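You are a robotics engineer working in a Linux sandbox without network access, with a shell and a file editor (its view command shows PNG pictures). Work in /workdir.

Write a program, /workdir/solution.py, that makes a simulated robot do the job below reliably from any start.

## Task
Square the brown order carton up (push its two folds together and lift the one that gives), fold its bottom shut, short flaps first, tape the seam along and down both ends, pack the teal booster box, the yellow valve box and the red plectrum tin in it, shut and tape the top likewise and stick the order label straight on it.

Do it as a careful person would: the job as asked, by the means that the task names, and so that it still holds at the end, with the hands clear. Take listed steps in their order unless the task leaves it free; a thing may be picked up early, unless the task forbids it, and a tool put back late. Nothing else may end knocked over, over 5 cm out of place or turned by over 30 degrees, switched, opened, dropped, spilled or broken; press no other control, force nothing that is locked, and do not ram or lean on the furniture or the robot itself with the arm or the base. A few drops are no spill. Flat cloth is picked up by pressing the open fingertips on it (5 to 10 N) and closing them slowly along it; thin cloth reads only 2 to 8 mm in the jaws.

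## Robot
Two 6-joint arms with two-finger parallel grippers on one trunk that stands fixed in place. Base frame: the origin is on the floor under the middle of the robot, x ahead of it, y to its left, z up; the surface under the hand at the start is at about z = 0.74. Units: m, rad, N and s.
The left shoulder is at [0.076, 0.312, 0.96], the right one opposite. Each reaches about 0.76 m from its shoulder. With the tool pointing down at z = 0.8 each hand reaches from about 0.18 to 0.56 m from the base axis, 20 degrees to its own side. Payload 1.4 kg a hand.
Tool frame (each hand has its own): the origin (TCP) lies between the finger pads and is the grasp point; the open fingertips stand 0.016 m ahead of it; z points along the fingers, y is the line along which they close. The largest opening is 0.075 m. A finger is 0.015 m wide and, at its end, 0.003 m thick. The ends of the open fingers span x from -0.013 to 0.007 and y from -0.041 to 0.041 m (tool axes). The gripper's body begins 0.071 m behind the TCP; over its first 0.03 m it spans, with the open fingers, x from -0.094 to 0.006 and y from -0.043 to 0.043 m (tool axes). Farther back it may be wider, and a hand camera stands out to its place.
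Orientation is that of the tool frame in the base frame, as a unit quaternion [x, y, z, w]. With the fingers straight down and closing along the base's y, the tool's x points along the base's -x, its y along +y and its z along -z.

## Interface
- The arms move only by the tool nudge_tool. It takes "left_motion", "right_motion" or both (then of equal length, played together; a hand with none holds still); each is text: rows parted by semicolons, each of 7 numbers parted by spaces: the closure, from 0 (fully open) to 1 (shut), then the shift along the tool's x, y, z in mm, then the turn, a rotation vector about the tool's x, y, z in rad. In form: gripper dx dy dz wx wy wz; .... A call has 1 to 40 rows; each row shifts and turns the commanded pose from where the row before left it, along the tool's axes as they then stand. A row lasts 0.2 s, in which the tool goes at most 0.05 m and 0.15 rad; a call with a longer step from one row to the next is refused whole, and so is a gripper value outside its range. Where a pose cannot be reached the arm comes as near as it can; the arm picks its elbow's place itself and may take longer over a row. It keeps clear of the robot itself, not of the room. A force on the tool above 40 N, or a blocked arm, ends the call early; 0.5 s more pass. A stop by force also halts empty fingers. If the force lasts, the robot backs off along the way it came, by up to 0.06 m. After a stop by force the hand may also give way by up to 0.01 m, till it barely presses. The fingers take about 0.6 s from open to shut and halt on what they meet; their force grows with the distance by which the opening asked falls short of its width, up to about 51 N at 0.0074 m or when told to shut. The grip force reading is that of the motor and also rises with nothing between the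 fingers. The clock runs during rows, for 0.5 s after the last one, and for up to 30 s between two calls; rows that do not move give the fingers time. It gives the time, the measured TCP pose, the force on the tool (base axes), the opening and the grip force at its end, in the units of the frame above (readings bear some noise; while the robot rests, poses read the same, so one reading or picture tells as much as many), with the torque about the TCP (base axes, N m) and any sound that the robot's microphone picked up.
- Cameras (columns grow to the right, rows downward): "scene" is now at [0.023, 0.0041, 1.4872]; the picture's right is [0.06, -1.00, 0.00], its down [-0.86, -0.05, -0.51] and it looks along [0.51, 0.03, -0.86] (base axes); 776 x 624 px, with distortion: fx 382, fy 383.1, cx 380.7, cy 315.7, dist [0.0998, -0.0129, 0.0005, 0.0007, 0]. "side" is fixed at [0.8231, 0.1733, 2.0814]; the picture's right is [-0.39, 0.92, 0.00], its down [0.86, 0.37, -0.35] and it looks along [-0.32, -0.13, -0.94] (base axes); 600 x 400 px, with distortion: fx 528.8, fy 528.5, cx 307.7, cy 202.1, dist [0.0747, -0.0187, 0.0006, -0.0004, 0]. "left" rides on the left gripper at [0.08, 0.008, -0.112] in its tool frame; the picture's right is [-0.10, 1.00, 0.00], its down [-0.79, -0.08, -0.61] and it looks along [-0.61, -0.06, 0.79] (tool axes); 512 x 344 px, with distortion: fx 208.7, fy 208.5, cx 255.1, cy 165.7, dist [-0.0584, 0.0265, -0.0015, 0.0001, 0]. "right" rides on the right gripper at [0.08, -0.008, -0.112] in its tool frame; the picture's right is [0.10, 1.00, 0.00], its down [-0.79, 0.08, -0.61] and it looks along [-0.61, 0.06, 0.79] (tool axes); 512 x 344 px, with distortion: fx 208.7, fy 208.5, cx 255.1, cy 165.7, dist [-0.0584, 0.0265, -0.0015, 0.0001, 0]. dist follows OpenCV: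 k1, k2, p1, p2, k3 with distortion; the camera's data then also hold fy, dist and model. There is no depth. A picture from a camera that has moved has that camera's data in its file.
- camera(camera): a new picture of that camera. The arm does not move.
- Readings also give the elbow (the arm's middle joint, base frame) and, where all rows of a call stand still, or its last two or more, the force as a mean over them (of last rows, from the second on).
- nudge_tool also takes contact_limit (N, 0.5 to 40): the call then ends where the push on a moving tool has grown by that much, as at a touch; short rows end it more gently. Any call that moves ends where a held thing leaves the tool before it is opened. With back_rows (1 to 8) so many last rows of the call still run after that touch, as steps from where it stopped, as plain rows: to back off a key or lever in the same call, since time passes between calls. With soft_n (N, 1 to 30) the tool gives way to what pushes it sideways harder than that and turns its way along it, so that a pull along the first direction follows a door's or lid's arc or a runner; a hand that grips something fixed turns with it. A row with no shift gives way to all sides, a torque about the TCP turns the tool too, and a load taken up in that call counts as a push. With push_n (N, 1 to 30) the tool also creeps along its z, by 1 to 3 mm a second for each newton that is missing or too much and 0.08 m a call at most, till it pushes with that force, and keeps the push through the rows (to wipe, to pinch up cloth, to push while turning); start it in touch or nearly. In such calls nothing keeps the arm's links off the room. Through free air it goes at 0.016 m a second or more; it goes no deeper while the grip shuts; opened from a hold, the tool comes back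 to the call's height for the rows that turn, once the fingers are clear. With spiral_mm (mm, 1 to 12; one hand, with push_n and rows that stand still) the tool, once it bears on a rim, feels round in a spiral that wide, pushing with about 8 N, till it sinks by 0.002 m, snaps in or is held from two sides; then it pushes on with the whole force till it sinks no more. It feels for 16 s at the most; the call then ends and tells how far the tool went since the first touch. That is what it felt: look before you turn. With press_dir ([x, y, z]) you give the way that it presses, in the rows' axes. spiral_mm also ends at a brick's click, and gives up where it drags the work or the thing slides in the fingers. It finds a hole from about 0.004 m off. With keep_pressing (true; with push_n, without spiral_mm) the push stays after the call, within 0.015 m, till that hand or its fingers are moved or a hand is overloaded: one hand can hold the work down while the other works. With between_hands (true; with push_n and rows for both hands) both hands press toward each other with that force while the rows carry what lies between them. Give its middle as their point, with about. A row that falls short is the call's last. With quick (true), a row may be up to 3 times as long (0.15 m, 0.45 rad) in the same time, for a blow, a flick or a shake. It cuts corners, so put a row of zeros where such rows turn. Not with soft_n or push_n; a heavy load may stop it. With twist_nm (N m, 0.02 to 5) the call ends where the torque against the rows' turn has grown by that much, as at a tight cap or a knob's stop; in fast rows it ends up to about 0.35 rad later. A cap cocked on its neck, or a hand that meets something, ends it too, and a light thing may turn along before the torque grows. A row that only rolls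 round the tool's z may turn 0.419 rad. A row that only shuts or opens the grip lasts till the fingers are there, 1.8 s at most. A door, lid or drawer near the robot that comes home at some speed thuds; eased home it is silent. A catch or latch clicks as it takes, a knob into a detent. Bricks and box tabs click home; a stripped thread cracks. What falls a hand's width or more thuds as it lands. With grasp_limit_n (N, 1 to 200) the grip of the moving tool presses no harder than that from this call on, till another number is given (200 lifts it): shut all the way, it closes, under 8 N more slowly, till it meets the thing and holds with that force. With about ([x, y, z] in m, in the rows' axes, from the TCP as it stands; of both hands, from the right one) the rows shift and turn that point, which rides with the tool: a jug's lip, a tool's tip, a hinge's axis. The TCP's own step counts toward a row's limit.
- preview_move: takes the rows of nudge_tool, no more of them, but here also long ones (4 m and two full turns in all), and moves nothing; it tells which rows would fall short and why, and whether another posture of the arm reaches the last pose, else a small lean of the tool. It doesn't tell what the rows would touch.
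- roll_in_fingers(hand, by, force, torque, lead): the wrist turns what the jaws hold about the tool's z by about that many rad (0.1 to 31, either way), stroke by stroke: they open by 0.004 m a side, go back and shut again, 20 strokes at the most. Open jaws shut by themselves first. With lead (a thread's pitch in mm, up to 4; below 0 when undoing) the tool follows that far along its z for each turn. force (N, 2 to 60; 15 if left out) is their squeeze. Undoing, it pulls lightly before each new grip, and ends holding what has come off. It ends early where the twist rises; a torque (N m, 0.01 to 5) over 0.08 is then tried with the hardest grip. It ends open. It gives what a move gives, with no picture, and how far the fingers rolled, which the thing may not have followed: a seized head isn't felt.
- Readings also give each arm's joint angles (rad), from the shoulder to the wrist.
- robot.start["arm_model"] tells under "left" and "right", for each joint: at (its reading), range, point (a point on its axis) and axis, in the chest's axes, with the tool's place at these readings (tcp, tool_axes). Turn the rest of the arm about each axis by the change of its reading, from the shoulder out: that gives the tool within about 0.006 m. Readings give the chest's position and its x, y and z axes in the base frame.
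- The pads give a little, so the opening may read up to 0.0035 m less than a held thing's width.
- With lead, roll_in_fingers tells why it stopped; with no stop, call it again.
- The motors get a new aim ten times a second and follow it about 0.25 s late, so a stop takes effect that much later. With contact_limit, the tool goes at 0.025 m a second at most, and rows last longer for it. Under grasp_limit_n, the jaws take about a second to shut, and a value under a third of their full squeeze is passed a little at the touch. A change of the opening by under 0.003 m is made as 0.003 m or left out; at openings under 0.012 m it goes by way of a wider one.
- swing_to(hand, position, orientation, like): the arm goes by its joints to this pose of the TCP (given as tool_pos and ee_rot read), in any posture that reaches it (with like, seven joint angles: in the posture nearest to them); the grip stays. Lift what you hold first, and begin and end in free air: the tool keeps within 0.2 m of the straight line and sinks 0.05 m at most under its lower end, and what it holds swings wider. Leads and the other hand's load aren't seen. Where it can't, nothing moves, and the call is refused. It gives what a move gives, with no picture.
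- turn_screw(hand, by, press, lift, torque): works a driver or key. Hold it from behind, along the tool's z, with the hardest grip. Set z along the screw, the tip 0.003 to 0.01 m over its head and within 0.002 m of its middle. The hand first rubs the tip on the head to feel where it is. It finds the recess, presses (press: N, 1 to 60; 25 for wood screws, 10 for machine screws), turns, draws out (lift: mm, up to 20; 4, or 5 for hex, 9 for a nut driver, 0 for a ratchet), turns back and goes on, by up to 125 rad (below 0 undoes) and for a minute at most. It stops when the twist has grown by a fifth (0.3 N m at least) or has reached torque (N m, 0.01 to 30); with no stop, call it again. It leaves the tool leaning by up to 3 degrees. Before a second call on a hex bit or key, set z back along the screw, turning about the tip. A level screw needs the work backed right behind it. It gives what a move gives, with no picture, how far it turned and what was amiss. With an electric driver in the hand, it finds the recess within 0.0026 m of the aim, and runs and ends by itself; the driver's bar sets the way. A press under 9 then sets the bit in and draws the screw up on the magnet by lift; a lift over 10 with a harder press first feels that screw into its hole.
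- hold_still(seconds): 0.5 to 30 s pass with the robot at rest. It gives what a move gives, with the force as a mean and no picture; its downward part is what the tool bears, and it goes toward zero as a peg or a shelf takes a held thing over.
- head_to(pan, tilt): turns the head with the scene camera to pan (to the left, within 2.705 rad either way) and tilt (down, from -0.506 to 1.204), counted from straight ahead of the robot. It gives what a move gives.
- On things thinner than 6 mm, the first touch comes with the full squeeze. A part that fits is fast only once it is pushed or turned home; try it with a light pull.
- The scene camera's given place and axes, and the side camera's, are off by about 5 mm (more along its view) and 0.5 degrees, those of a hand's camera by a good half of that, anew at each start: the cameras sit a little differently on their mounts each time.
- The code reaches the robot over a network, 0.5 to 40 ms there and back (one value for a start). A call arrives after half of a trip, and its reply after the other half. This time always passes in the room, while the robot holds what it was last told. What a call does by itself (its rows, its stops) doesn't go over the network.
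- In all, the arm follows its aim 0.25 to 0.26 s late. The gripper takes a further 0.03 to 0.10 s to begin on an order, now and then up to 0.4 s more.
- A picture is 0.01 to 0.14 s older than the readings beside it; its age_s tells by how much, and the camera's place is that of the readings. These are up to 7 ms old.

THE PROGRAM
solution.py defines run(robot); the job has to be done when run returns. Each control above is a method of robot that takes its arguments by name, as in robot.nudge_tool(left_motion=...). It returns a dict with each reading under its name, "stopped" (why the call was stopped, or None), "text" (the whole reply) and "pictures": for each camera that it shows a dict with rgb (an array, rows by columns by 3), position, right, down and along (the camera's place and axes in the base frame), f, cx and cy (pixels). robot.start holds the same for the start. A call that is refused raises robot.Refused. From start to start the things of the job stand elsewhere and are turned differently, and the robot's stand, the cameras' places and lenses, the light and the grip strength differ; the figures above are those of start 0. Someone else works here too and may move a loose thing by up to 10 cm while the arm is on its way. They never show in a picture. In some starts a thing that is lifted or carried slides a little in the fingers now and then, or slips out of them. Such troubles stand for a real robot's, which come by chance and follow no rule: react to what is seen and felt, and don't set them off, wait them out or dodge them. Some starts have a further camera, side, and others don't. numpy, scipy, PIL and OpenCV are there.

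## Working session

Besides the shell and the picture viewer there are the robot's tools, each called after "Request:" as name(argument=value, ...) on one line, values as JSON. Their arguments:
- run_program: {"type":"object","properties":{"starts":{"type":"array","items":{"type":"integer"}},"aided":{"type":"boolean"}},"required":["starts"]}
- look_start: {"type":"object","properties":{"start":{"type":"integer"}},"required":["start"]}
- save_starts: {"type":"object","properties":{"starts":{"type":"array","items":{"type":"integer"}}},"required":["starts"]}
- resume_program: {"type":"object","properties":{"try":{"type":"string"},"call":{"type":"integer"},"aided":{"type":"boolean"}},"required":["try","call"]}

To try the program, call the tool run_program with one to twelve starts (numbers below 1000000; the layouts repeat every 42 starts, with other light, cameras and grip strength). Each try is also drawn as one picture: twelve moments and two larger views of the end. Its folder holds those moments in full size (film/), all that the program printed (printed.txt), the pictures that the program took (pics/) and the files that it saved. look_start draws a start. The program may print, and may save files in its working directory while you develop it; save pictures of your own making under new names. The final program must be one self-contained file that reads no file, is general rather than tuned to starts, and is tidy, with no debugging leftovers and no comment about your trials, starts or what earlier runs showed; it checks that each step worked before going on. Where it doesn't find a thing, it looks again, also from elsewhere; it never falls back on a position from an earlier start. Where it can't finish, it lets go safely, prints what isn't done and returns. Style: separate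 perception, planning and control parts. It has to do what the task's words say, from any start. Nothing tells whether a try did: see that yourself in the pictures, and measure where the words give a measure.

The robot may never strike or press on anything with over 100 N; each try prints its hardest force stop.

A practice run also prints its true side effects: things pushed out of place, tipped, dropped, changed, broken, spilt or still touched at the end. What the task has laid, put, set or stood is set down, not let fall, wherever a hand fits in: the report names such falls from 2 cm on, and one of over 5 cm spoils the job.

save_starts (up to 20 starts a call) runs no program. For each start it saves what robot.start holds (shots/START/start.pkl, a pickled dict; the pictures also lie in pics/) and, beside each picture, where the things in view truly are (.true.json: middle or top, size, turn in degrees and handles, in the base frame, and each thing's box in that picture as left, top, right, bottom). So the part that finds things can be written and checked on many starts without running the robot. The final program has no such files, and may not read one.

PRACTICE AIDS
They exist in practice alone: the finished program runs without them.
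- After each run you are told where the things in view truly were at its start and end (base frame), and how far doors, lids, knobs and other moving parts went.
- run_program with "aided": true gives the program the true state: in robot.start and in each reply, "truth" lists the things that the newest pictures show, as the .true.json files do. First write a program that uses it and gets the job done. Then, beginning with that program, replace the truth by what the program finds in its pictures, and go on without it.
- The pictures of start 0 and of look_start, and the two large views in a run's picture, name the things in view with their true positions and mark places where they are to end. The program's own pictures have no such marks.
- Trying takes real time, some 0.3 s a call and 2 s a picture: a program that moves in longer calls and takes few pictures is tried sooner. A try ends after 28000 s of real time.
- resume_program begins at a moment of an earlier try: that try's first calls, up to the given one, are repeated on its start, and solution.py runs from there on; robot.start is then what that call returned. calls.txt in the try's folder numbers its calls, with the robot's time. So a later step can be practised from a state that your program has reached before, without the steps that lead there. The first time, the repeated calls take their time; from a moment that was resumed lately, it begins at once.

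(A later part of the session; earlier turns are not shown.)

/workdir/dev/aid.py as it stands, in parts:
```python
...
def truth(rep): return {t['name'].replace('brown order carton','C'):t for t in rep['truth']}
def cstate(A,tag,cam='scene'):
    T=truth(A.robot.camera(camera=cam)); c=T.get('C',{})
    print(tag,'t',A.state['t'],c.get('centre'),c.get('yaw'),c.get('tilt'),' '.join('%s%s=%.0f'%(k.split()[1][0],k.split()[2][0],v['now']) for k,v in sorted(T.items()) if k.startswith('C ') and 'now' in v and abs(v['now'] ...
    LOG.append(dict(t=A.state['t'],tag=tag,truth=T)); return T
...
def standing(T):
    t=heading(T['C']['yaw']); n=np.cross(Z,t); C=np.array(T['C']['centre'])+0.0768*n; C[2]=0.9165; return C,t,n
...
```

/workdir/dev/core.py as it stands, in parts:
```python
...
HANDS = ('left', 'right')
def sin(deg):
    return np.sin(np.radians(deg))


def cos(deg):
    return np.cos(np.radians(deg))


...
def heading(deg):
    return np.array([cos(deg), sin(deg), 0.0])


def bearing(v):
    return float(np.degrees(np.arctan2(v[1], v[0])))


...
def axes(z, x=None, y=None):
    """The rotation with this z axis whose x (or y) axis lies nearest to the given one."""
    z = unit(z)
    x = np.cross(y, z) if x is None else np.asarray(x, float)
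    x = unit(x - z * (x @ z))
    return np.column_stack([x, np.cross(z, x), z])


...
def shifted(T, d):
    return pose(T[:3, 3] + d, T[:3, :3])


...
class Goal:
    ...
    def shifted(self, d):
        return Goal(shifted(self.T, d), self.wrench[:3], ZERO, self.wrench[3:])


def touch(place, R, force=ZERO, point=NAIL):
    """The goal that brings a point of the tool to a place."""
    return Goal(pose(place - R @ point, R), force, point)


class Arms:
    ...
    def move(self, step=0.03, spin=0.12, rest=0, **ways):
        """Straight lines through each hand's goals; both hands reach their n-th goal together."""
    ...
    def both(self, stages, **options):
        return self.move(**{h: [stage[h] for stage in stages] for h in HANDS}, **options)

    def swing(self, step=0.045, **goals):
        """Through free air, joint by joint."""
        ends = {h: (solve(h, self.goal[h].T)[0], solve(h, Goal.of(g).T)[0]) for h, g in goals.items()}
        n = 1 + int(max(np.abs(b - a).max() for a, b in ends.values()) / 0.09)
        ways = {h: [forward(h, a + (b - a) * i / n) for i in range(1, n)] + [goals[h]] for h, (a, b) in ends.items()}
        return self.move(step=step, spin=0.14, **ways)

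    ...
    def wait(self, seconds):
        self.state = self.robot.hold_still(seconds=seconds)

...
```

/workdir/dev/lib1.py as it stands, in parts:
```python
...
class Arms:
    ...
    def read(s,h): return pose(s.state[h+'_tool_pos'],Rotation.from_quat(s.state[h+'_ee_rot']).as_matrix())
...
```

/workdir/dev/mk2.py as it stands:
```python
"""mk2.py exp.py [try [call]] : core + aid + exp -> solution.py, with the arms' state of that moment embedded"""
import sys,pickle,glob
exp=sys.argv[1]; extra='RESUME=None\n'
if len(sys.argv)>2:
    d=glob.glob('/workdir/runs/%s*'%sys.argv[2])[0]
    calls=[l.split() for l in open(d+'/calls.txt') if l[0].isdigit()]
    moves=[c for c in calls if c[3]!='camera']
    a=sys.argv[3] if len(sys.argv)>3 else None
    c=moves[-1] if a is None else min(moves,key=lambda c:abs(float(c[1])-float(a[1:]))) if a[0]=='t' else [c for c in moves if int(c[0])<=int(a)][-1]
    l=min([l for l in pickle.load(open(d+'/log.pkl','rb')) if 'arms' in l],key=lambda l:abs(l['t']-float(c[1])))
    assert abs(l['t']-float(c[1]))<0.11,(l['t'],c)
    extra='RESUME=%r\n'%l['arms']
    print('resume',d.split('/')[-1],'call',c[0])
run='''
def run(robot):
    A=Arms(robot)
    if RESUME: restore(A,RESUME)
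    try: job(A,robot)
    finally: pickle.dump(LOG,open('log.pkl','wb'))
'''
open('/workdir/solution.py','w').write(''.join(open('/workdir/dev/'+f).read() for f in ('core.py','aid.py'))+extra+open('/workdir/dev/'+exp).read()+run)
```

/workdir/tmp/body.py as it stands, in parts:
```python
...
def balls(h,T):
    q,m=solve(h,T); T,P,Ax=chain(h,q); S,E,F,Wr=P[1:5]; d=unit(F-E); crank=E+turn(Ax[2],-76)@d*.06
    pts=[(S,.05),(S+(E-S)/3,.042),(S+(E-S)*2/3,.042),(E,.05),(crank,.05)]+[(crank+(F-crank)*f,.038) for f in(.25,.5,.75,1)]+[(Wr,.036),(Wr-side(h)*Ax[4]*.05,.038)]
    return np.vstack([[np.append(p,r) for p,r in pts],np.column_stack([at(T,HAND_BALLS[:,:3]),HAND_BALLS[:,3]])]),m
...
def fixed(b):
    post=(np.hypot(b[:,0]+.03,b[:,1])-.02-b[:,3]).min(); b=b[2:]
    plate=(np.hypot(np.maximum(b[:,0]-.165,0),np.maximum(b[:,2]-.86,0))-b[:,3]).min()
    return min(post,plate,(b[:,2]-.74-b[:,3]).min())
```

```bash
cd /workdir
cat > tmp/s12.py <<'E'
exec(open('/workdir/tmp/body.py').read())
import itertools
def clasp(h,C,az,s,z,beta,g):
    T=heading(az); N=np.cross(Z,T); m=-N if h=='right' else N
    w=-cos(beta)*T-sin(beta)*Z
    return touch(np.array([*C,z])+s*T-.0785*m,axes(cos(g)*m+sin(g)*w,x=-w),point=np.array([.007,0,.016])).T
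def sc(h,T):
    b,m=balls(h,T); k=[i for i in range(len(b)) if i not in(15,16)]
    return min(m/8,fixed(b[k]))
for az in (150,165,180):
  for h in HANDS:
    res=[]
    for g,b0 in itertools.product((15,25,35,45),range(-30,200,10)):
        v=[round(1000*min(sc(h,clasp(h,C,az,s,z,b0,g)) for s,z in((-.04,.824),(-.04,.95),(.04,.92),(.05,.83)))) for C in ((.42,-.03),(.38,-.03),(.44,-.08),(.40,-.09))]
        res.append((min(v),g,b0,v))
    print(az,h,sorted(res)[::-1][:5])
E
python3 tmp/s12.py
```

```text
150 left [(52, 45, 40, [52, 52, 52, 52]), (47, 45, 30, [47, 47, 47, 47]), (43, 45, 20, [43, 43, 43, 43]), (40, 45, 50, [57, 57, 40, 57]), (38, 35, 40, [38, 38, 38, 38])]
150 right [(-52, 45, 50, [-40, -52, -20, -22]), (-54, 35, 60, [-45, -54, -25, -30]), (-63, 45, 60, [-51, -63, -29, -31]), (-65, 45, 170, [-41, -40, -65, -53]), (-67, 35, 70, [-58, -67, -35, -34])]
165 left [(46, 45, 40, [52, 52, 52, 46]), (44, 45, 50, [57, 57, 52, 44]), (44, 35, 70, [46, 46, 46, 44]), (43, 35, 60, [43, 43, 43, 43]), (42, 45, 60, [62, 62, 51, 42])]
165 right [(-3, 45, 50, [3, -3, 25, 5]), (-6, 35, 60, [-2, -6, 24, 22]), (-9, 25, 60, [-6, -9, 23, 24]), (-10, 45, 60, [-4, -10, 21, 15]), (-12, 45, 120, [-8, -12, 14, 20])]
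180 left [(15, 35, 40, [32, 15, 21, 15]), (13, 45, 40, [29, 24, 20, 13]), (8, 25, 40, [24, 8, 19, 13]), (5, 35, 50, [26, 21, 13, 5]), (4, 45, 50, [24, 19, 12, 4])]
180 right [(49, 35, 80, [49, 49, 49, 49]), (48, 35, 90, [52, 51, 48, 53]), (46, 35, 70, [46, 46, 46, 46]), (44, 45, 90, [46, 44, 46, 52]), (43, 45, 80, [46, 43, 71, 71])]
```

```bash
cd /workdir; cat > dev/e32.py <<'E'
def job(A,robot):
    def state(tag):
        T=cstate(A,tag); c=lambda k: np.array(T[k]['centre']) if k in T else None
        for w in ('front','back'):
            a,b=c('C' if w=='front' else 'C back wall'),c('C %s top flap'%w)
            if a is not None and b is not None: d=b-a; print('    theta %.0f'%(np.degrees(np.arctan2(-d@heading(168),-d[2]))%360),a); break
        return T
    T=truth(robot.camera(camera='scene'))
    C,t,n=standing(T); C[2]=0; a0=bearing(-t); a1=168
    def clasp(s,z,F=0,gap=0,az=a1):
        out={}; Tv=heading(az); N=np.cross(Z,Tv)
        for h,e,g,b,a in (('left',1,35,45,az),('right',-1,35,65,a1)):
            w=-cos(b)*heading(a)-sin(b)*Z; m=e*N
            out[h]=touch(C+z*Z+s*Tv-(.0785+gap)*m,axes(cos(g)*e*heading(a+90)+sin(g)*w,x=-w),F*m+.45*Z*(F>0),np.array([.007,0,.016]))
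        return out
    A.move(**{h:A.goal[h].shifted(.08*Z+.03*e*n) for h,e in (('left',1),('right',-1))})
    P=clasp(-.04,.83,gap=.025,az=a0)
    A.swing(**{h:g.shifted(.08*Z) for h,g in P.items()}); A.move(**P); state('ready')
    A.both([clasp(-.04,.83,5,az=a0)],step=.008,rest=1); state('clasp')
    A.both([clasp(-.04,.835,5)],step=.008,rest=1); state('yawed')
    for s,z in ((-.03,.88),(-.02,.91),(-.02,.95)):
        A.both([clasp(s,z,5)],step=.01,rest=1); T=state('%.2f'%z)
    A.wait(1.5); state('hang')
    for s,z in ((-.02,.935),(.02,.915),(.05,.885),(.06,.85),(.06,.83)):
        A.both([clasp(s,z,5)],step=.01,rest=1); T=state('%.2f'%z)
    A.both([clasp(.06,.83,0,.025)],step=.012); state('free'); robot.camera(camera='side')
E
python3 dev/mk2.py e32.py 051 t272.7
```

```text
resume 051_start8 call 217
```

Request:
resume_program(try="051_start8", call=217, aided=true)

```text
start 8: the program ran to its end; ended at 300 s after 30 calls; force stops 0; side effects: none; picture: runs/055_start8/film.png
truly, at the start (base frame, m): brown order carton middle [0.465, 0.09, 0.742], turned -90.0 degrees; teal booster box middle [0.403, 0.35, 0.765], turned -90.0 degrees; brown order carton inside top [0.42, 0.09, 0.818], turned -90.0 degrees; yellow valve box middle [0.486, 0.35, 0.764], turned -90.0 degrees; red plectrum tin middle [0.568, 0.35, 0.755], turned -90.0 degrees; order label middle [0.669, -0.15, 0.815], turned -90.0 degrees; brown order carton back bottom flap middle [0.376, -0.06, 0.751], turned to 0.0 degrees (shut 90.0, open 0.0); brown order carton front bottom flap middle [0.376, 0.09, 0.742], turned to 0.0 degrees (shut 90.0, open 0.0); brown order carton left bottom flap middle [0.38, 0.125, 0.748], turned to 0.0 degrees (shut 90.0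, open 0.0); brown order carton back wall middle [0.465, -0.06, 0.751], turned to 178.0 degrees (shut 90.0, open 0.0); order tray middle [0.485, 0.35, 0.746], turned -90.0 degrees; brown order carton left wall middle [0.465, 0.125, 0.748], turned to 2.0 degrees (shut 90.0, open 0.0); brown order carton back top flap middle [0.554, -0.06, 0.751], turned to 0.0 degrees (shut 90.0, open 0.0); brown order carton left top flap middle [0.55, 0.125, 0.748], turned to 0.0 degrees (shut 90.0, open 0.0); brown order carton front top flap middle [0.554, 0.09, 0.742], turned to 0.0 degrees (shut 90.0, open 0.0); red tape gun middle [0.496, -0.3, 0.769], turned 0.0 degrees
truly, at the end (base frame, m): brown order carton middle [0.41, -0.09, 0.866], turned -4.0 degrees; teal booster box middle [0.403, 0.35, 0.765], turned -90.0 degrees; brown order carton inside top [0.415, -0.013, 0.911], turned -4.0 degrees; yellow valve box middle [0.486, 0.35, 0.764], turned -90.0 degrees; red plectrum tin middle [0.568, 0.35, 0.755], turned -90.0 degrees; order label middle [0.669, -0.15, 0.815], turned -90.0 degrees; brown order carton back wall middle [0.427, 0.063, 0.866], turned to 92.6 degrees (shut 90.0, open 0.0); brown order carton back top flap middle [0.427, 0.062, 0.778], turned to 1.4 degrees (shut 90.0, open 0.0); brown order carton front top flap middle [0.41, -0.087, 0.778], turned to 5.1 degrees (shut 90.0, open 0.0); brown order carton back bottom flap middle [0.425, 0.025, 0.917], turned to 90.4 degrees (shut 90.0, open 0.0); brown order carton front bottom flap middle [0.413, -0.052, 0.917], turned to 90.2 degrees (shut 90.0, open 0.0); brown order carton left bottom flap middle [0.345, -0.01, 0.911], turned to 92.7 degrees (shut 90.0, open 0.0); brown order carton left wall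 middle [0.307, -0.006, 0.866], turned to 87.4 degrees (shut 90.0, open 0.0); brown order carton left top flap middle [0.308, -0.006, 0.781], turned to 1.0 degrees (shut 90.0, open 0.0); brown order carton right wall middle [0.53, -0.021, 0.866], turned to 87.4 degrees (shut 90.0, open 0.0); red tape gun middle [0.496, -0.338, 0.769], turned 58.0 degrees
truly, parts that move: brown order carton back bottom flap turns from 90 (shut) to 0 (open) degrees: 0 at the start, 0 to 90.5 on the way, 90.4 at the end; brown order carton front bottom flap turns from 90 (shut) to 0 (open) degrees: 0 at the start, 0 to 90.3 on the way, 90.2 at the end; brown order carton left bottom flap turns from 90 (shut) to 0 (open) degrees: 0 at the start, 0 to 93 on the way, 92.7 at the end; brown order carton back wall turns from 90 (shut) to 0 (open) degrees: 178 at the start, 92.6 to 178 on the way, 92.6 at the end; brown order carton left wall turns from 90 (shut) to 0 (open) degrees: 2 at the start, 2 to 87.4 on the way, 87.4 at the end; brown order carton back top flap turns from 90 (shut) to 0 (open) degrees: 0 at the start, 0 to 6.2 on the way, 1.4 at the end; brown order carton left top flap turns from 90 (shut) to 0 (open) degrees: 0 at the start, 0 to 1 on the way, 1 at the end; brown order carton front top flap turns from 90 (shut) to 0 (open) degrees: 0 at the start, 0 to 7.7 on the way, 5.1 at the end
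ready t 280.6 [0.397, -0.097, 0.866] -28.0 90 bb=90 fb=90 ft=8 lb=93 lw=87 rb=99 miss [-2  1  2] [-4  2 -2]
    theta 1 [ 0.397 -0.097  0.866]
clasp t 282.2 [0.399, -0.103, 0.866] -22.0 90 bb=90 fb=90 ft=8 lb=93 lw=87 rb=99 miss [-5 -2 -3] [ 5 -1  4]
    theta 1 [ 0.399 -0.103  0.866]
yawed t 283.8 [0.423, -0.111, 0.866] -5.0 90 bb=90 fb=90 ft=8 lb=93 lw=87 miss [-8 -5 -1] [4 2 6]
    theta 359 [ 0.423 -0.111  0.866]
0.88 t 285.6 [0.423, -0.11, 0.866] -5.0 90 bb=90 fb=90 ft=7 lb=93 lw=87 miss [-6 -5  1] [2 1 3]
    theta 359 [ 0.423 -0.11   0.866]
0.91 t 287.1 [0.423, -0.109, 0.866] -5.0 90 bb=90 fb=90 ft=7 lb=93 lw=87 rb=99 miss [-5 -5  2] [2 2 4]
    theta 359 [ 0.423 -0.109  0.866]
0.95 t 288.9 [0.424, -0.104, 0.866] -4.0 90 bb=90 fb=90 ft=7 lb=93 lw=87 miss [-5 -7  2] [0 9 6]
    theta 360 [ 0.424 -0.104  0.866]
hang t 290.9 [0.424, -0.104, 0.866] -4.0 90 bb=90 fb=90 ft=7 lb=93 lw=87 miss [-5 -7  2] [-1  9  6]
    theta 360 [ 0.424 -0.104  0.866]
0.94 t 292.1 [0.424, -0.104, 0.866] -4.0 90 bb=90 fb=90 ft=7 lb=93 lw=87 miss [-7 -7  7] [-1 10  7]
    theta 360 [ 0.424 -0.104  0.866]
0.92 t 293.9 [0.417, -0.102, 0.866] -6.0 90 bb=90 fb=90 ft=7 lb=93 lw=87 rb=99 miss [-6 -7  3] [ 2  8 15]
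    theta 359 [ 0.417 -0.102  0.866]
0.89 t 295.7 [0.41, -0.097, 0.866] -4.0 90 bb=90 fb=90 ft=7 lb=93 lw=87 miss [ 6 -6 26] [21  5 42]
    theta 359 [ 0.41  -0.097  0.866]
0.85 t 297.2 [0.41, -0.093, 0.866] -4.0 90 bb=90 bt=4 fb=90 ft=4 lb=93 lw=87 miss [17 -4 59] [30  8 75]
    theta 360 [ 0.41  -0.093  0.866]
0.83 t 298.6 [0.41, -0.09, 0.866] -4.0 90 bb=90 bt=6 fb=90 lb=93 lw=87 miss [19 -2 79] [31 11 94]
    theta 360 [ 0.41  -0.09   0.866]
free t 299.8 [0.41, -0.09, 0.866] -4.0 90 bb=90 fb=90 ft=5 lb=93 lw=87 miss [ 0 -1  9] [-2  3  8]
    theta 360 [ 0.41  -0.09   0.866]
```

```bash
cd /workdir; ls; ls dev tmp | head -120
```

```text
dev
pics
runs
shots
solution.py
start0
tmp
dev:
aid.py
core.py
e1.py
e10.py
e11.py
e12.py
e13.py
e14.py
e15.py
e16.py
e17.py
e18.py
e19.py
e2.py
e20.py
e21.py
e22.py
e23.py
e24.py
e25.py
e26.py
e27.py
e28.py
e29.py
e3.py
e30.py
e31.py
e32.py
e33.py
e4.py
e5.py
e6.py
e7.py
e8.py
e9.py
fric.py
kin.py
lg.py
lg2.py
lib0.py
lib1.py
mk.py
mk2.py
mont.py
s1.py
s2.py
s3.py
s4.py
stiff.py
stiff2.py

tmp:
a.png
b.png
body.py
ortho.py
s10.py
s11.py
s12.py
s5.py
s6.py
s7.py
s8.py
s9.py
z.py
```

```bash
cd /workdir; cat dev/core.py; cat dev/aid.py; cat dev/mk2.py
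```

```text
import numpy as np
import cv2
from scipy.spatial.transform import Rotation

# ======================================================================================
# Geometry
# ======================================================================================
X, Y, Z = np.eye(3)
ZERO = np.zeros(3)
HANDS = ('left', 'right')


def sin(deg):
    return np.sin(np.radians(deg))


def cos(deg):
    return np.cos(np.radians(deg))


def unit(v):
    return np.asarray(v, float) / np.linalg.norm(v)


def heading(deg):
    return np.array([cos(deg), sin(deg), 0.0])


def bearing(v):
    return float(np.degrees(np.arctan2(v[1], v[0])))


def wrap(deg, period=360):
    return (deg + period / 2) % period - period / 2


def turn(axis, deg):
    return Rotation.from_rotvec(unit(axis) * np.radians(deg)).as_matrix()


def rotvec(R):
    return Rotation.from_matrix(R).as_rotvec()


def axes(z, x=None, y=None):
    """The rotation with this z axis whose x (or y) axis lies nearest to the given one."""
    z = unit(z)
    x = np.cross(y, z) if x is None else np.asarray(x, float)
    x = unit(x - z * (x @ z))
    return np.column_stack([x, np.cross(z, x), z])


def pose(p, R=np.eye(3)):
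    T = np.eye(4)
    T[:3, :3], T[:3, 3] = R, p
    return T


def inv(T):
    return pose(-T[:3, :3].T @ T[:3, 3], T[:3, :3].T)


def at(T, p):
    return np.asarray(p, float) @ T[:3, :3].T + T[:3, 3]


def shifted(T, d):
    return pose(T[:3, 3] + d, T[:3, :3])


def blend(A, B, f):
    spin = Rotation.from_rotvec(f * rotvec(A[:3, :3].T @ B[:3, :3])).as_matrix()
    return pose(A[:3, 3] + f * (B[:3, 3] - A[:3, 3]), A[:3, :3] @ spin)


def steps_between(A, B, step, spin):
    D = inv(A) @ B
    return max(1, int(np.ceil(max(np.linalg.norm(D[:3, 3]) / step, np.linalg.norm(rotvec(D[:3, :3])) / spin))))


# ======================================================================================
# The robot's arms
# ======================================================================================
LOW = np.array([-2.583, -1.536, 0.40, -1.536, 0.035, -2.059])
HIGH = np.array([3.019, 2.059, 3.054, 1.536, 3.107, 2.059])
UPPER_ARM, FOREARM, ELBOW_CRANK = 0.264, 0.25224, 0.24018
STIFFNESS = np.array([80.0, 80.0, 80.0, 10.0, 10.0, 10.0])         # N m / rad
JOINT_LAG = np.array([0.0055, 0.015, 0.0145, 0.015, 0.0145, 0.012])  # rad lost to friction
JOINT_SAG = np.array([0.0, 0.002, 0.003, 0.0, 0.0, 0.0])
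JOINT_DOUBT = np.array([0.6, 1.2, 1.2, 0.15, 0.15, 0.12])           # N m of friction
JAWS = 0.075
NAIL = np.array([-0.003, 0.0, 0.016])                              # middle of the fingertips, tool frame


def side(hand):
    return 1 if hand == 'right' else -1


def shoulder(hand):
    return np.array([0.06, -0.3 * side(hand), 0.9601])


def solve(hand, T):
    """Joint angles for a tool pose, and by how much they stay within the limits."""
    s, x, z = side(hand), T[:3, 0], T[:3, 2]
    rel = T[:3, 3] - 0.1663 * z - 0.044 * x - shoulder(hand)
    azimuth = np.arctan2(rel[1], rel[0])
    out, across = heading(np.degrees(azimuth)), heading(np.degrees(azimuth) + 90)
    yaw, pitch = np.arcsin(np.clip(z @ across, -1, 1)), np.arctan2(-z[2], z @ out)
    x0 = np.cross(across, out * np.cos(pitch) - Z * np.sin(pitch))
    roll = np.arctan2(x @ np.cross(z, x0), x @ x0)
    r, up = np.hypot(rel[0], rel[1]) - 0.02 - 0.074 * np.cos(pitch), rel[2] + 0.074 * np.sin(pitch)
    a, b, span = UPPER_ARM, FOREARM, np.hypot(r, up)
    d = np.clip(span, 0.02, a + b - 1e-6)
    q2 = np.arctan2(r, up) - np.arccos(np.clip((a * a + d * d - b * b) / (2 * a * d), -1, 1))
    q3 = np.pi - np.arccos(np.clip((a * a + b * b - d * d) / (2 * a * b), -1, 1)) + ELBOW_CRANK
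    q = np.array([s * azimuth, q2, q3, pitch - q2 - q3 + np.pi / 2, np.pi / 2 - s * yaw, s * roll])
    return q, min((q - LOW).min(), (HIGH - q).min(), (a + b - span - 0.005) * 8)


def chain(hand, q):
    """The tool pose, a point on each joint's axis, and those axes."""
    s = side(hand)
    out, across = heading(np.degrees(s * q[0])), heading(np.degrees(s * q[0]) + 90)

    def pitched(angle):
        return out * np.cos(angle) - Z * np.sin(angle)

    base = shoulder(hand)
    second = base + 0.02 * out
    elbow = second + UPPER_ARM * pitched(q[1] - np.pi / 2)
    fourth = elbow + FOREARM * pitched(q[1] + q[2] - np.pi / 2 - ELBOW_CRANK)
    d = pitched(q[1] + q[2] + q[3] - np.pi / 2)
    wrist, yaw = fourth + 0.074 * d, -s * (q[4] - np.pi / 2)
    z, x0 = d * np.cos(yaw) + across * np.sin(yaw), np.cross(across, d)
    x = x0 * np.cos(s * q[5]) + np.cross(z, x0) * np.sin(s * q[5])
    tool = pose(wrist + 0.1663 * z + 0.044 * x, np.column_stack([x, np.cross(z, x), z]))
    return tool, np.array([base, second, elbow, fourth, wrist, wrist]), np.array([s * Z, across, across, across, s * x0, s * z])


def forward(hand, q):
    return chain(hand, q)[0]


def jacobian(hand, q, point=ZERO):
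    """Of a point given in the tool frame."""
    tool, points, joint_axes = chain(hand, q)
    return np.vstack([np.cross(joint_axes, at(tool, point) - points).T, joint_axes.T])


class Goal:
    """A tool pose, with the force that the tool is to put on its work at a point of the tool."""

    def __init__(self, T, force=ZERO, point=NAIL, torque=ZERO):
        self.T = T
        self.wrench = np.concatenate([force, np.cross(T[:3, :3] @ point, force) + torque])

    @classmethod
    def of(cls, goal):
        return goal if isinstance(goal, cls) else cls(goal)

    def towards(self, other, f):
        wrench = self.wrench + f * (other.wrench - self.wrench)
        return Goal(blend(self.T, other.T, f), wrench[:3], ZERO, wrench[3:])

    def shifted(self, d):
        return Goal(shifted(self.T, d), self.wrench[:3], ZERO, self.wrench[3:])


def touch(place, R, force=ZERO, point=NAIL):
    """The goal that brings a point of the tool to a place."""
    return Goal(pose(place - R @ point, R), force, point)


class Arms:
    """Drives both arms. The joints are springs with friction, so the command leads each goal by the
    deflection that its force, the load in the hand and the friction will cause."""

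    def __init__(self, robot):
        self.robot, self.state = robot, robot.start
        self.aim, self.goal, self.slack, self.trim = {}, {}, {}, {}
        self.opening = {h: JAWS for h in HANDS}
        self.load = {h: (0.0, ZERO) for h in HANDS}
        for hand in HANDS:
            self._take_over(hand, self.pose(hand))

    def _take_over(self, hand, T):
        self.aim[hand], self.goal[hand] = T, Goal(T)
        self.slack[hand], self.trim[hand] = np.zeros(6), np.zeros(6)

    def pose(self, hand):
        return pose(self.state[hand + '_tool_pos'], Rotation.from_quat(self.state[hand + '_ee_rot']).as_matrix())

    def tip(self, hand, point=NAIL):
        return at(self.pose(hand), point)

    def width(self, hand):
        return self.state[hand + '_width']

    def _command(self, hand, goal):
        q, before = solve(hand, goal.T)[0], solve(hand, self.goal[hand].T)[0]
        self.goal[hand] = goal
        self.slack[hand] = np.clip(self.slack[hand] + (q - before) / 0.004, -1, 1)
        weight, centre = self.load[hand]
        torque = jacobian(hand, q).T @ goal.wrench + jacobian(hand, q, centre)[2] * weight
        q = q + torque / STIFFNESS + JOINT_LAG * self.slack[hand] - JOINT_SAG + self.trim[hand]
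        return forward(hand, np.clip(q, LOW + 0.02, HIGH - 0.02))

    def _play(self, paths, **options):
        """Sends goals, one a row. False if a force or a block ended the motion."""
        rows = {h: [] for h in paths}
        for goals in zip(*paths.values()):
            aims = {h: self._command(h, g) for h, g in zip(paths, goals)}
            n = max(steps_between(self.aim[h], aims[h], 0.048, 0.145) for h in paths)
            for h in paths:
                way = [blend(self.aim[h], aims[h], i / n) for i in range(n + 1)]
                for A, B in zip(way, way[1:]):
                    D = inv(A) @ B
                    row = (1 - self.opening[h] / JAWS, *D[:3, 3] * 1000, *rotvec(D[:3, :3]))
                    rows[h].append(' '.join('%.5f' % v for v in row))
                self.aim[h] = aims[h]
        for i in range(0, len(rows[h]), 40):
            self.state = self.robot.nudge_tool(**{h + '_motion': ';'.join(r[i:i + 40]) for h, r in rows.items()}, **options)
            if self.state['stopped']:
                for h in HANDS:
                    self._take_over(h, self.pose(h))
                return False
        return True

    def move(self, step=0.03, spin=0.12, rest=0, **ways):
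        """Straight lines through each hand's goals; both hands reach their n-th goal together."""
        given = {h: ways.pop(h) for h in HANDS if h in ways}
        given = {h: [Goal.of(g) for g in (w if isinstance(w, list) else [w])] for h, w in given.items()}
        paths = {h: [self.goal[h]] for h in given}
        for k in range(max(map(len, given.values()))):
            legs = {h: (paths[h][-1], w[min(k, len(w) - 1)]) for h, w in given.items()}
            n = max(max(steps_between(a.T, b.T, step, spin), int(np.ceil(np.linalg.norm((a.wrench - b.wrench)[:3]) / 3)))
                    for a, b in legs.values())
            for h, (a, b) in legs.items():
                paths[h] += [a.towards(b, (i + 1) / n) for i in range(n)]
        return self._play({h: p[1:] + p[-1:] * rest for h, p in paths.items()}, **ways)

    def both(self, stages, **options):
        return self.move(**{h: [stage[h] for stage in stages] for h in HANDS}, **options)

    def swing(self, step=0.045, **goals):
        """Through free air, joint by joint."""
        ends = {h: (solve(h, self.goal[h].T)[0], solve(h, Goal.of(g).T)[0]) for h, g in goals.items()}
        n = 1 + int(max(np.abs(b - a).max() for a, b in ends.values()) / 0.09)
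        ways = {h: [forward(h, a + (b - a) * i / n) for i in range(1, n)] + [goals[h]] for h, (a, b) in ends.items()}
        return self.move(step=step, spin=0.14, **ways)

    def jaws(self, rest=1, grasp_limit_n=None, **openings):
        self.opening.update(openings)
        options = {'grasp_limit_n': grasp_limit_n} if grasp_limit_n else {}
        return self._play({h: [self.goal[h]] * rest for h in openings}, **options)

    def wait(self, seconds):
        self.state = self.robot.hold_still(seconds=seconds)

    def insist(self, hand, gain=0.8, most=(0.06, 0.06, 0.06, 0.2, 0.2, 0.1)):
        """Adds what the joints still lack to the commands that follow."""
        lack = solve(hand, self.goal[hand].T)[0] - solve(hand, self.pose(hand))[0]
        self.trim[hand] = np.clip(self.trim[hand] + gain * lack, -np.array(most), most)

    def strive(self, within=0.004, rounds=3, step=0.012, **goals):
        """Goes to the goals against something that yields, pushing harder for as long as a tip falls short."""
        self.move(step=step, rest=1, **goals)
        for _ in range(rounds):
            short = max(np.linalg.norm(self.miss(h)) for h in goals)
            for hand in goals:
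                self.insist(hand)
            if short < within:
                return True
            self.move(rest=1, **goals)
        return False

    def relax(self):
        self.trim = {h: np.zeros(6) for h in HANDS}

    def miss(self, hand, point=NAIL):
        """Where the point is, from where it should be."""
        return self.tip(hand, point) - at(self.goal[hand].T, point)

    def force(self, hand, point=NAIL):
        """What the hand puts on its work at that point, judged by how far the joints lag."""
        q = solve(hand, self.pose(hand))[0]
        weight, centre = self.load[hand]
        lag = solve(hand, self.aim[hand])[0] - q - 0.7 * JOINT_LAG * self.slack[hand] + JOINT_SAG
        torque = STIFFNESS * lag - jacobian(hand, q, centre)[2] * weight
        return np.linalg.lstsq(jacobian(hand, q, point)[:3].T / JOINT_DOUBT[:, None], torque / JOINT_DOUBT, rcond=None)[0]

import pickle
np.set_printoptions(precision=3, suppress=True, linewidth=200)
LOG=[]
def _logged(f):
    def g(s,*a,**k):
        if f.__name__=='_play':
            for h,p in a[0].items():
                m=min(p,key=lambda g:solve(h,g.T)[1]); q,v=solve(h,m.T)
                if v<0: print('  ! reach',h,round(v,3),q)
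        r=f(s,*a,**k)
        extra=s.state['stopped'] or s.state['text'].split('t: ')[0]
        if extra: print('  !',extra[:200])
        LOG.append(dict(t=s.state['t'],arms=pickle.dumps({k:({h:(g.T,g.wrench) for h,g in v.items()} if k=='goal' else v) for k,v in s.__dict__.items() if k not in('robot','state')},0),state={k:v for k,v in s.state.items() if k not in('pictures','text','truth')}))
        return r
    return g
Arms._play=_logged(Arms._play); Arms.wait=_logged(Arms.wait)
def restore(A,blob):
    d=pickle.loads(blob); d['goal']={h:Goal(T,w[:3],ZERO,w[3:]) for h,(T,w) in d['goal'].items()}; A.__dict__.update(d)
def truth(rep): return {t['name'].replace('brown order carton','C'):t for t in rep['truth']}
def cstate(A,tag,cam='scene'):
    T=truth(A.robot.camera(camera=cam)); c=T.get('C',{})
    print(tag,'t',A.state['t'],c.get('centre'),c.get('yaw'),c.get('tilt'),' '.join('%s%s=%.0f'%(k.split()[1][0],k.split()[2][0],v['now']) for k,v in sorted(T.items()) if k.startswith('C ') and 'now' in v and abs(v['now'])>2.5 and k not in('C back wall','C right wall')),'miss',*[(A.miss(h)*1000).round().astype(int) for h in HANDS])
    LOG.append(dict(t=A.state['t'],tag=tag,truth=T)); return T
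L,W,H,FL,TH=.22,.15,.10,.075,.0035
def flap_grip(phi,psi,sg=-1,d0=0.052):
    d=-Y*cos(phi)-Z*sin(phi); n=np.cross(d,X)
    return pose(np.array([0,-H/2,W/2+TH/2])+d0*d,axes(turn(n,psi)@-d,y=sg*n))
def standing(T):
    t=heading(T['C']['yaw']); n=np.cross(Z,t); C=np.array(T['C']['centre'])+0.0768*n; C[2]=0.9165; return C,t,n
ROLLER=np.array([.2355,-.0335,0]); ROLL=np.array([.1295,.026,0])
def gun_grip(gx,psi,rev): return pose([gx,0,0],axes([sin(psi),0,-cos(psi)],y=[0,-1.0 if rev else 1.0,0]))
def gun_at(c,T,lam):
    x=-sin(lam)*T-cos(lam)*Z; y=-cos(lam)*T+sin(lam)*Z
    R=np.column_stack([x,y,np.cross(x,y)]); return pose(c-R@ROLLER,R)
def sync(A,h,G):
    A.state=A.robot.swing_to(hand=h,position=list(G[:3,3]),orientation=list(Rotation.from_matrix(G[:3,:3]).as_quat())); A._take_over(h,G)
FRIC=np.array([.6,1.2,1.2,.15,.15,.12])
def push(A,h,point=NAIL):
    q=solve(h,A.pose(h))[0]; w,c=A.load[h]
    tau=STIFFNESS*(solve(h,A.aim[h])[0]-q-JOINT_LAG*A.slack[h]*0.7+JOINT_SAG)-jacobian(h,q,c)[2]*w
    return np.linalg.lstsq(jacobian(h,q,point)[:3].T/FRIC[:,None],tau/FRIC,rcond=None)[0]
COM=np.array([0.11,0.01,0])
def gstate(A,tag,grip,C,Tv,cam='scene'):
    T=truth(A.robot.camera(camera=cam)); c=T.get('C',{}); g=T.get('red tape gun',{}); N=np.cross(Z,Tv); F=np.array([Tv,N,Z])
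    G=A.pose('right')@inv(grip); rp=at(inv(grip),ROLLER)
    txt=[l for l in A.state['text'].split('\n') if not l.startswith(('left','right','t:','chest','head'))]
    print(tag,A.state['t'],'roller',(F@(at(G,ROLLER)-C)*1000).round(),'lam %.0f'%np.degrees(np.arctan2(-G[:3,0]@Tv,-G[2,0])),'F',(F@push(A,'right',rp)).round(1),'L',(F@push(A,'left')).round(1),'gunerr',None if not g else (F@(np.array(g['centre'])-at(G,[.094,.017,0]))*1000).round(),'C',c.get('centre'),c.get('yaw'),c.get('tilt'),
      ' '.join('%s%s=%.0f'%(k.split()[1][0],k.split()[2][0],v['now']) for k,v in sorted(T.items()) if k.startswith(('C front','C back')) and 'flap' in k and abs(v['now'])>2.5),[k for k in T if 'tape' in k and 'gun' not in k],txt or '')
    LOG.append(dict(t=A.state['t'],tag=tag,truth=T)); return T
"""mk2.py exp.py [try [call]] : core + aid + exp -> solution.py, with the arms' state of that moment embedded"""
import sys,pickle,glob
exp=sys.argv[1]; extra='RESUME=None\n'
if len(sys.argv)>2:
    d=glob.glob('/workdir/runs/%s*'%sys.argv[2])[0]
    calls=[l.split() for l in open(d+'/calls.txt') if l[0].isdigit()]
    moves=[c for c in calls if c[3]!='camera']
    a=sys.argv[3] if len(sys.argv)>3 else None
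    c=moves[-1] if a is None else min(moves,key=lambda c:abs(float(c[1])-float(a[1:]))) if a[0]=='t' else [c for c in moves if int(c[0])<=int(a)][-1]
    l=min([l for l in pickle.load(open(d+'/log.pkl','rb')) if 'arms' in l],key=lambda l:abs(l['t']-float(c[1])))
    assert abs(l['t']-float(c[1]))<0.11,(l['t'],c)
    extra='RESUME=%r\n'%l['arms']
    print('resume',d.split('/')[-1],'call',c[0])
run='''
def run(robot):
    A=Arms(robot)
    if RESUME: restore(A,RESUME)
    try: job(A,robot)
    finally: pickle.dump(LOG,open('log.pkl','wb'))
'''
open('/workdir/solution.py','w').write(''.join(open('/workdir/dev/'+f).read() for f in ('core.py','aid.py'))+extra+open('/workdir/dev/'+exp).read()+run)
```

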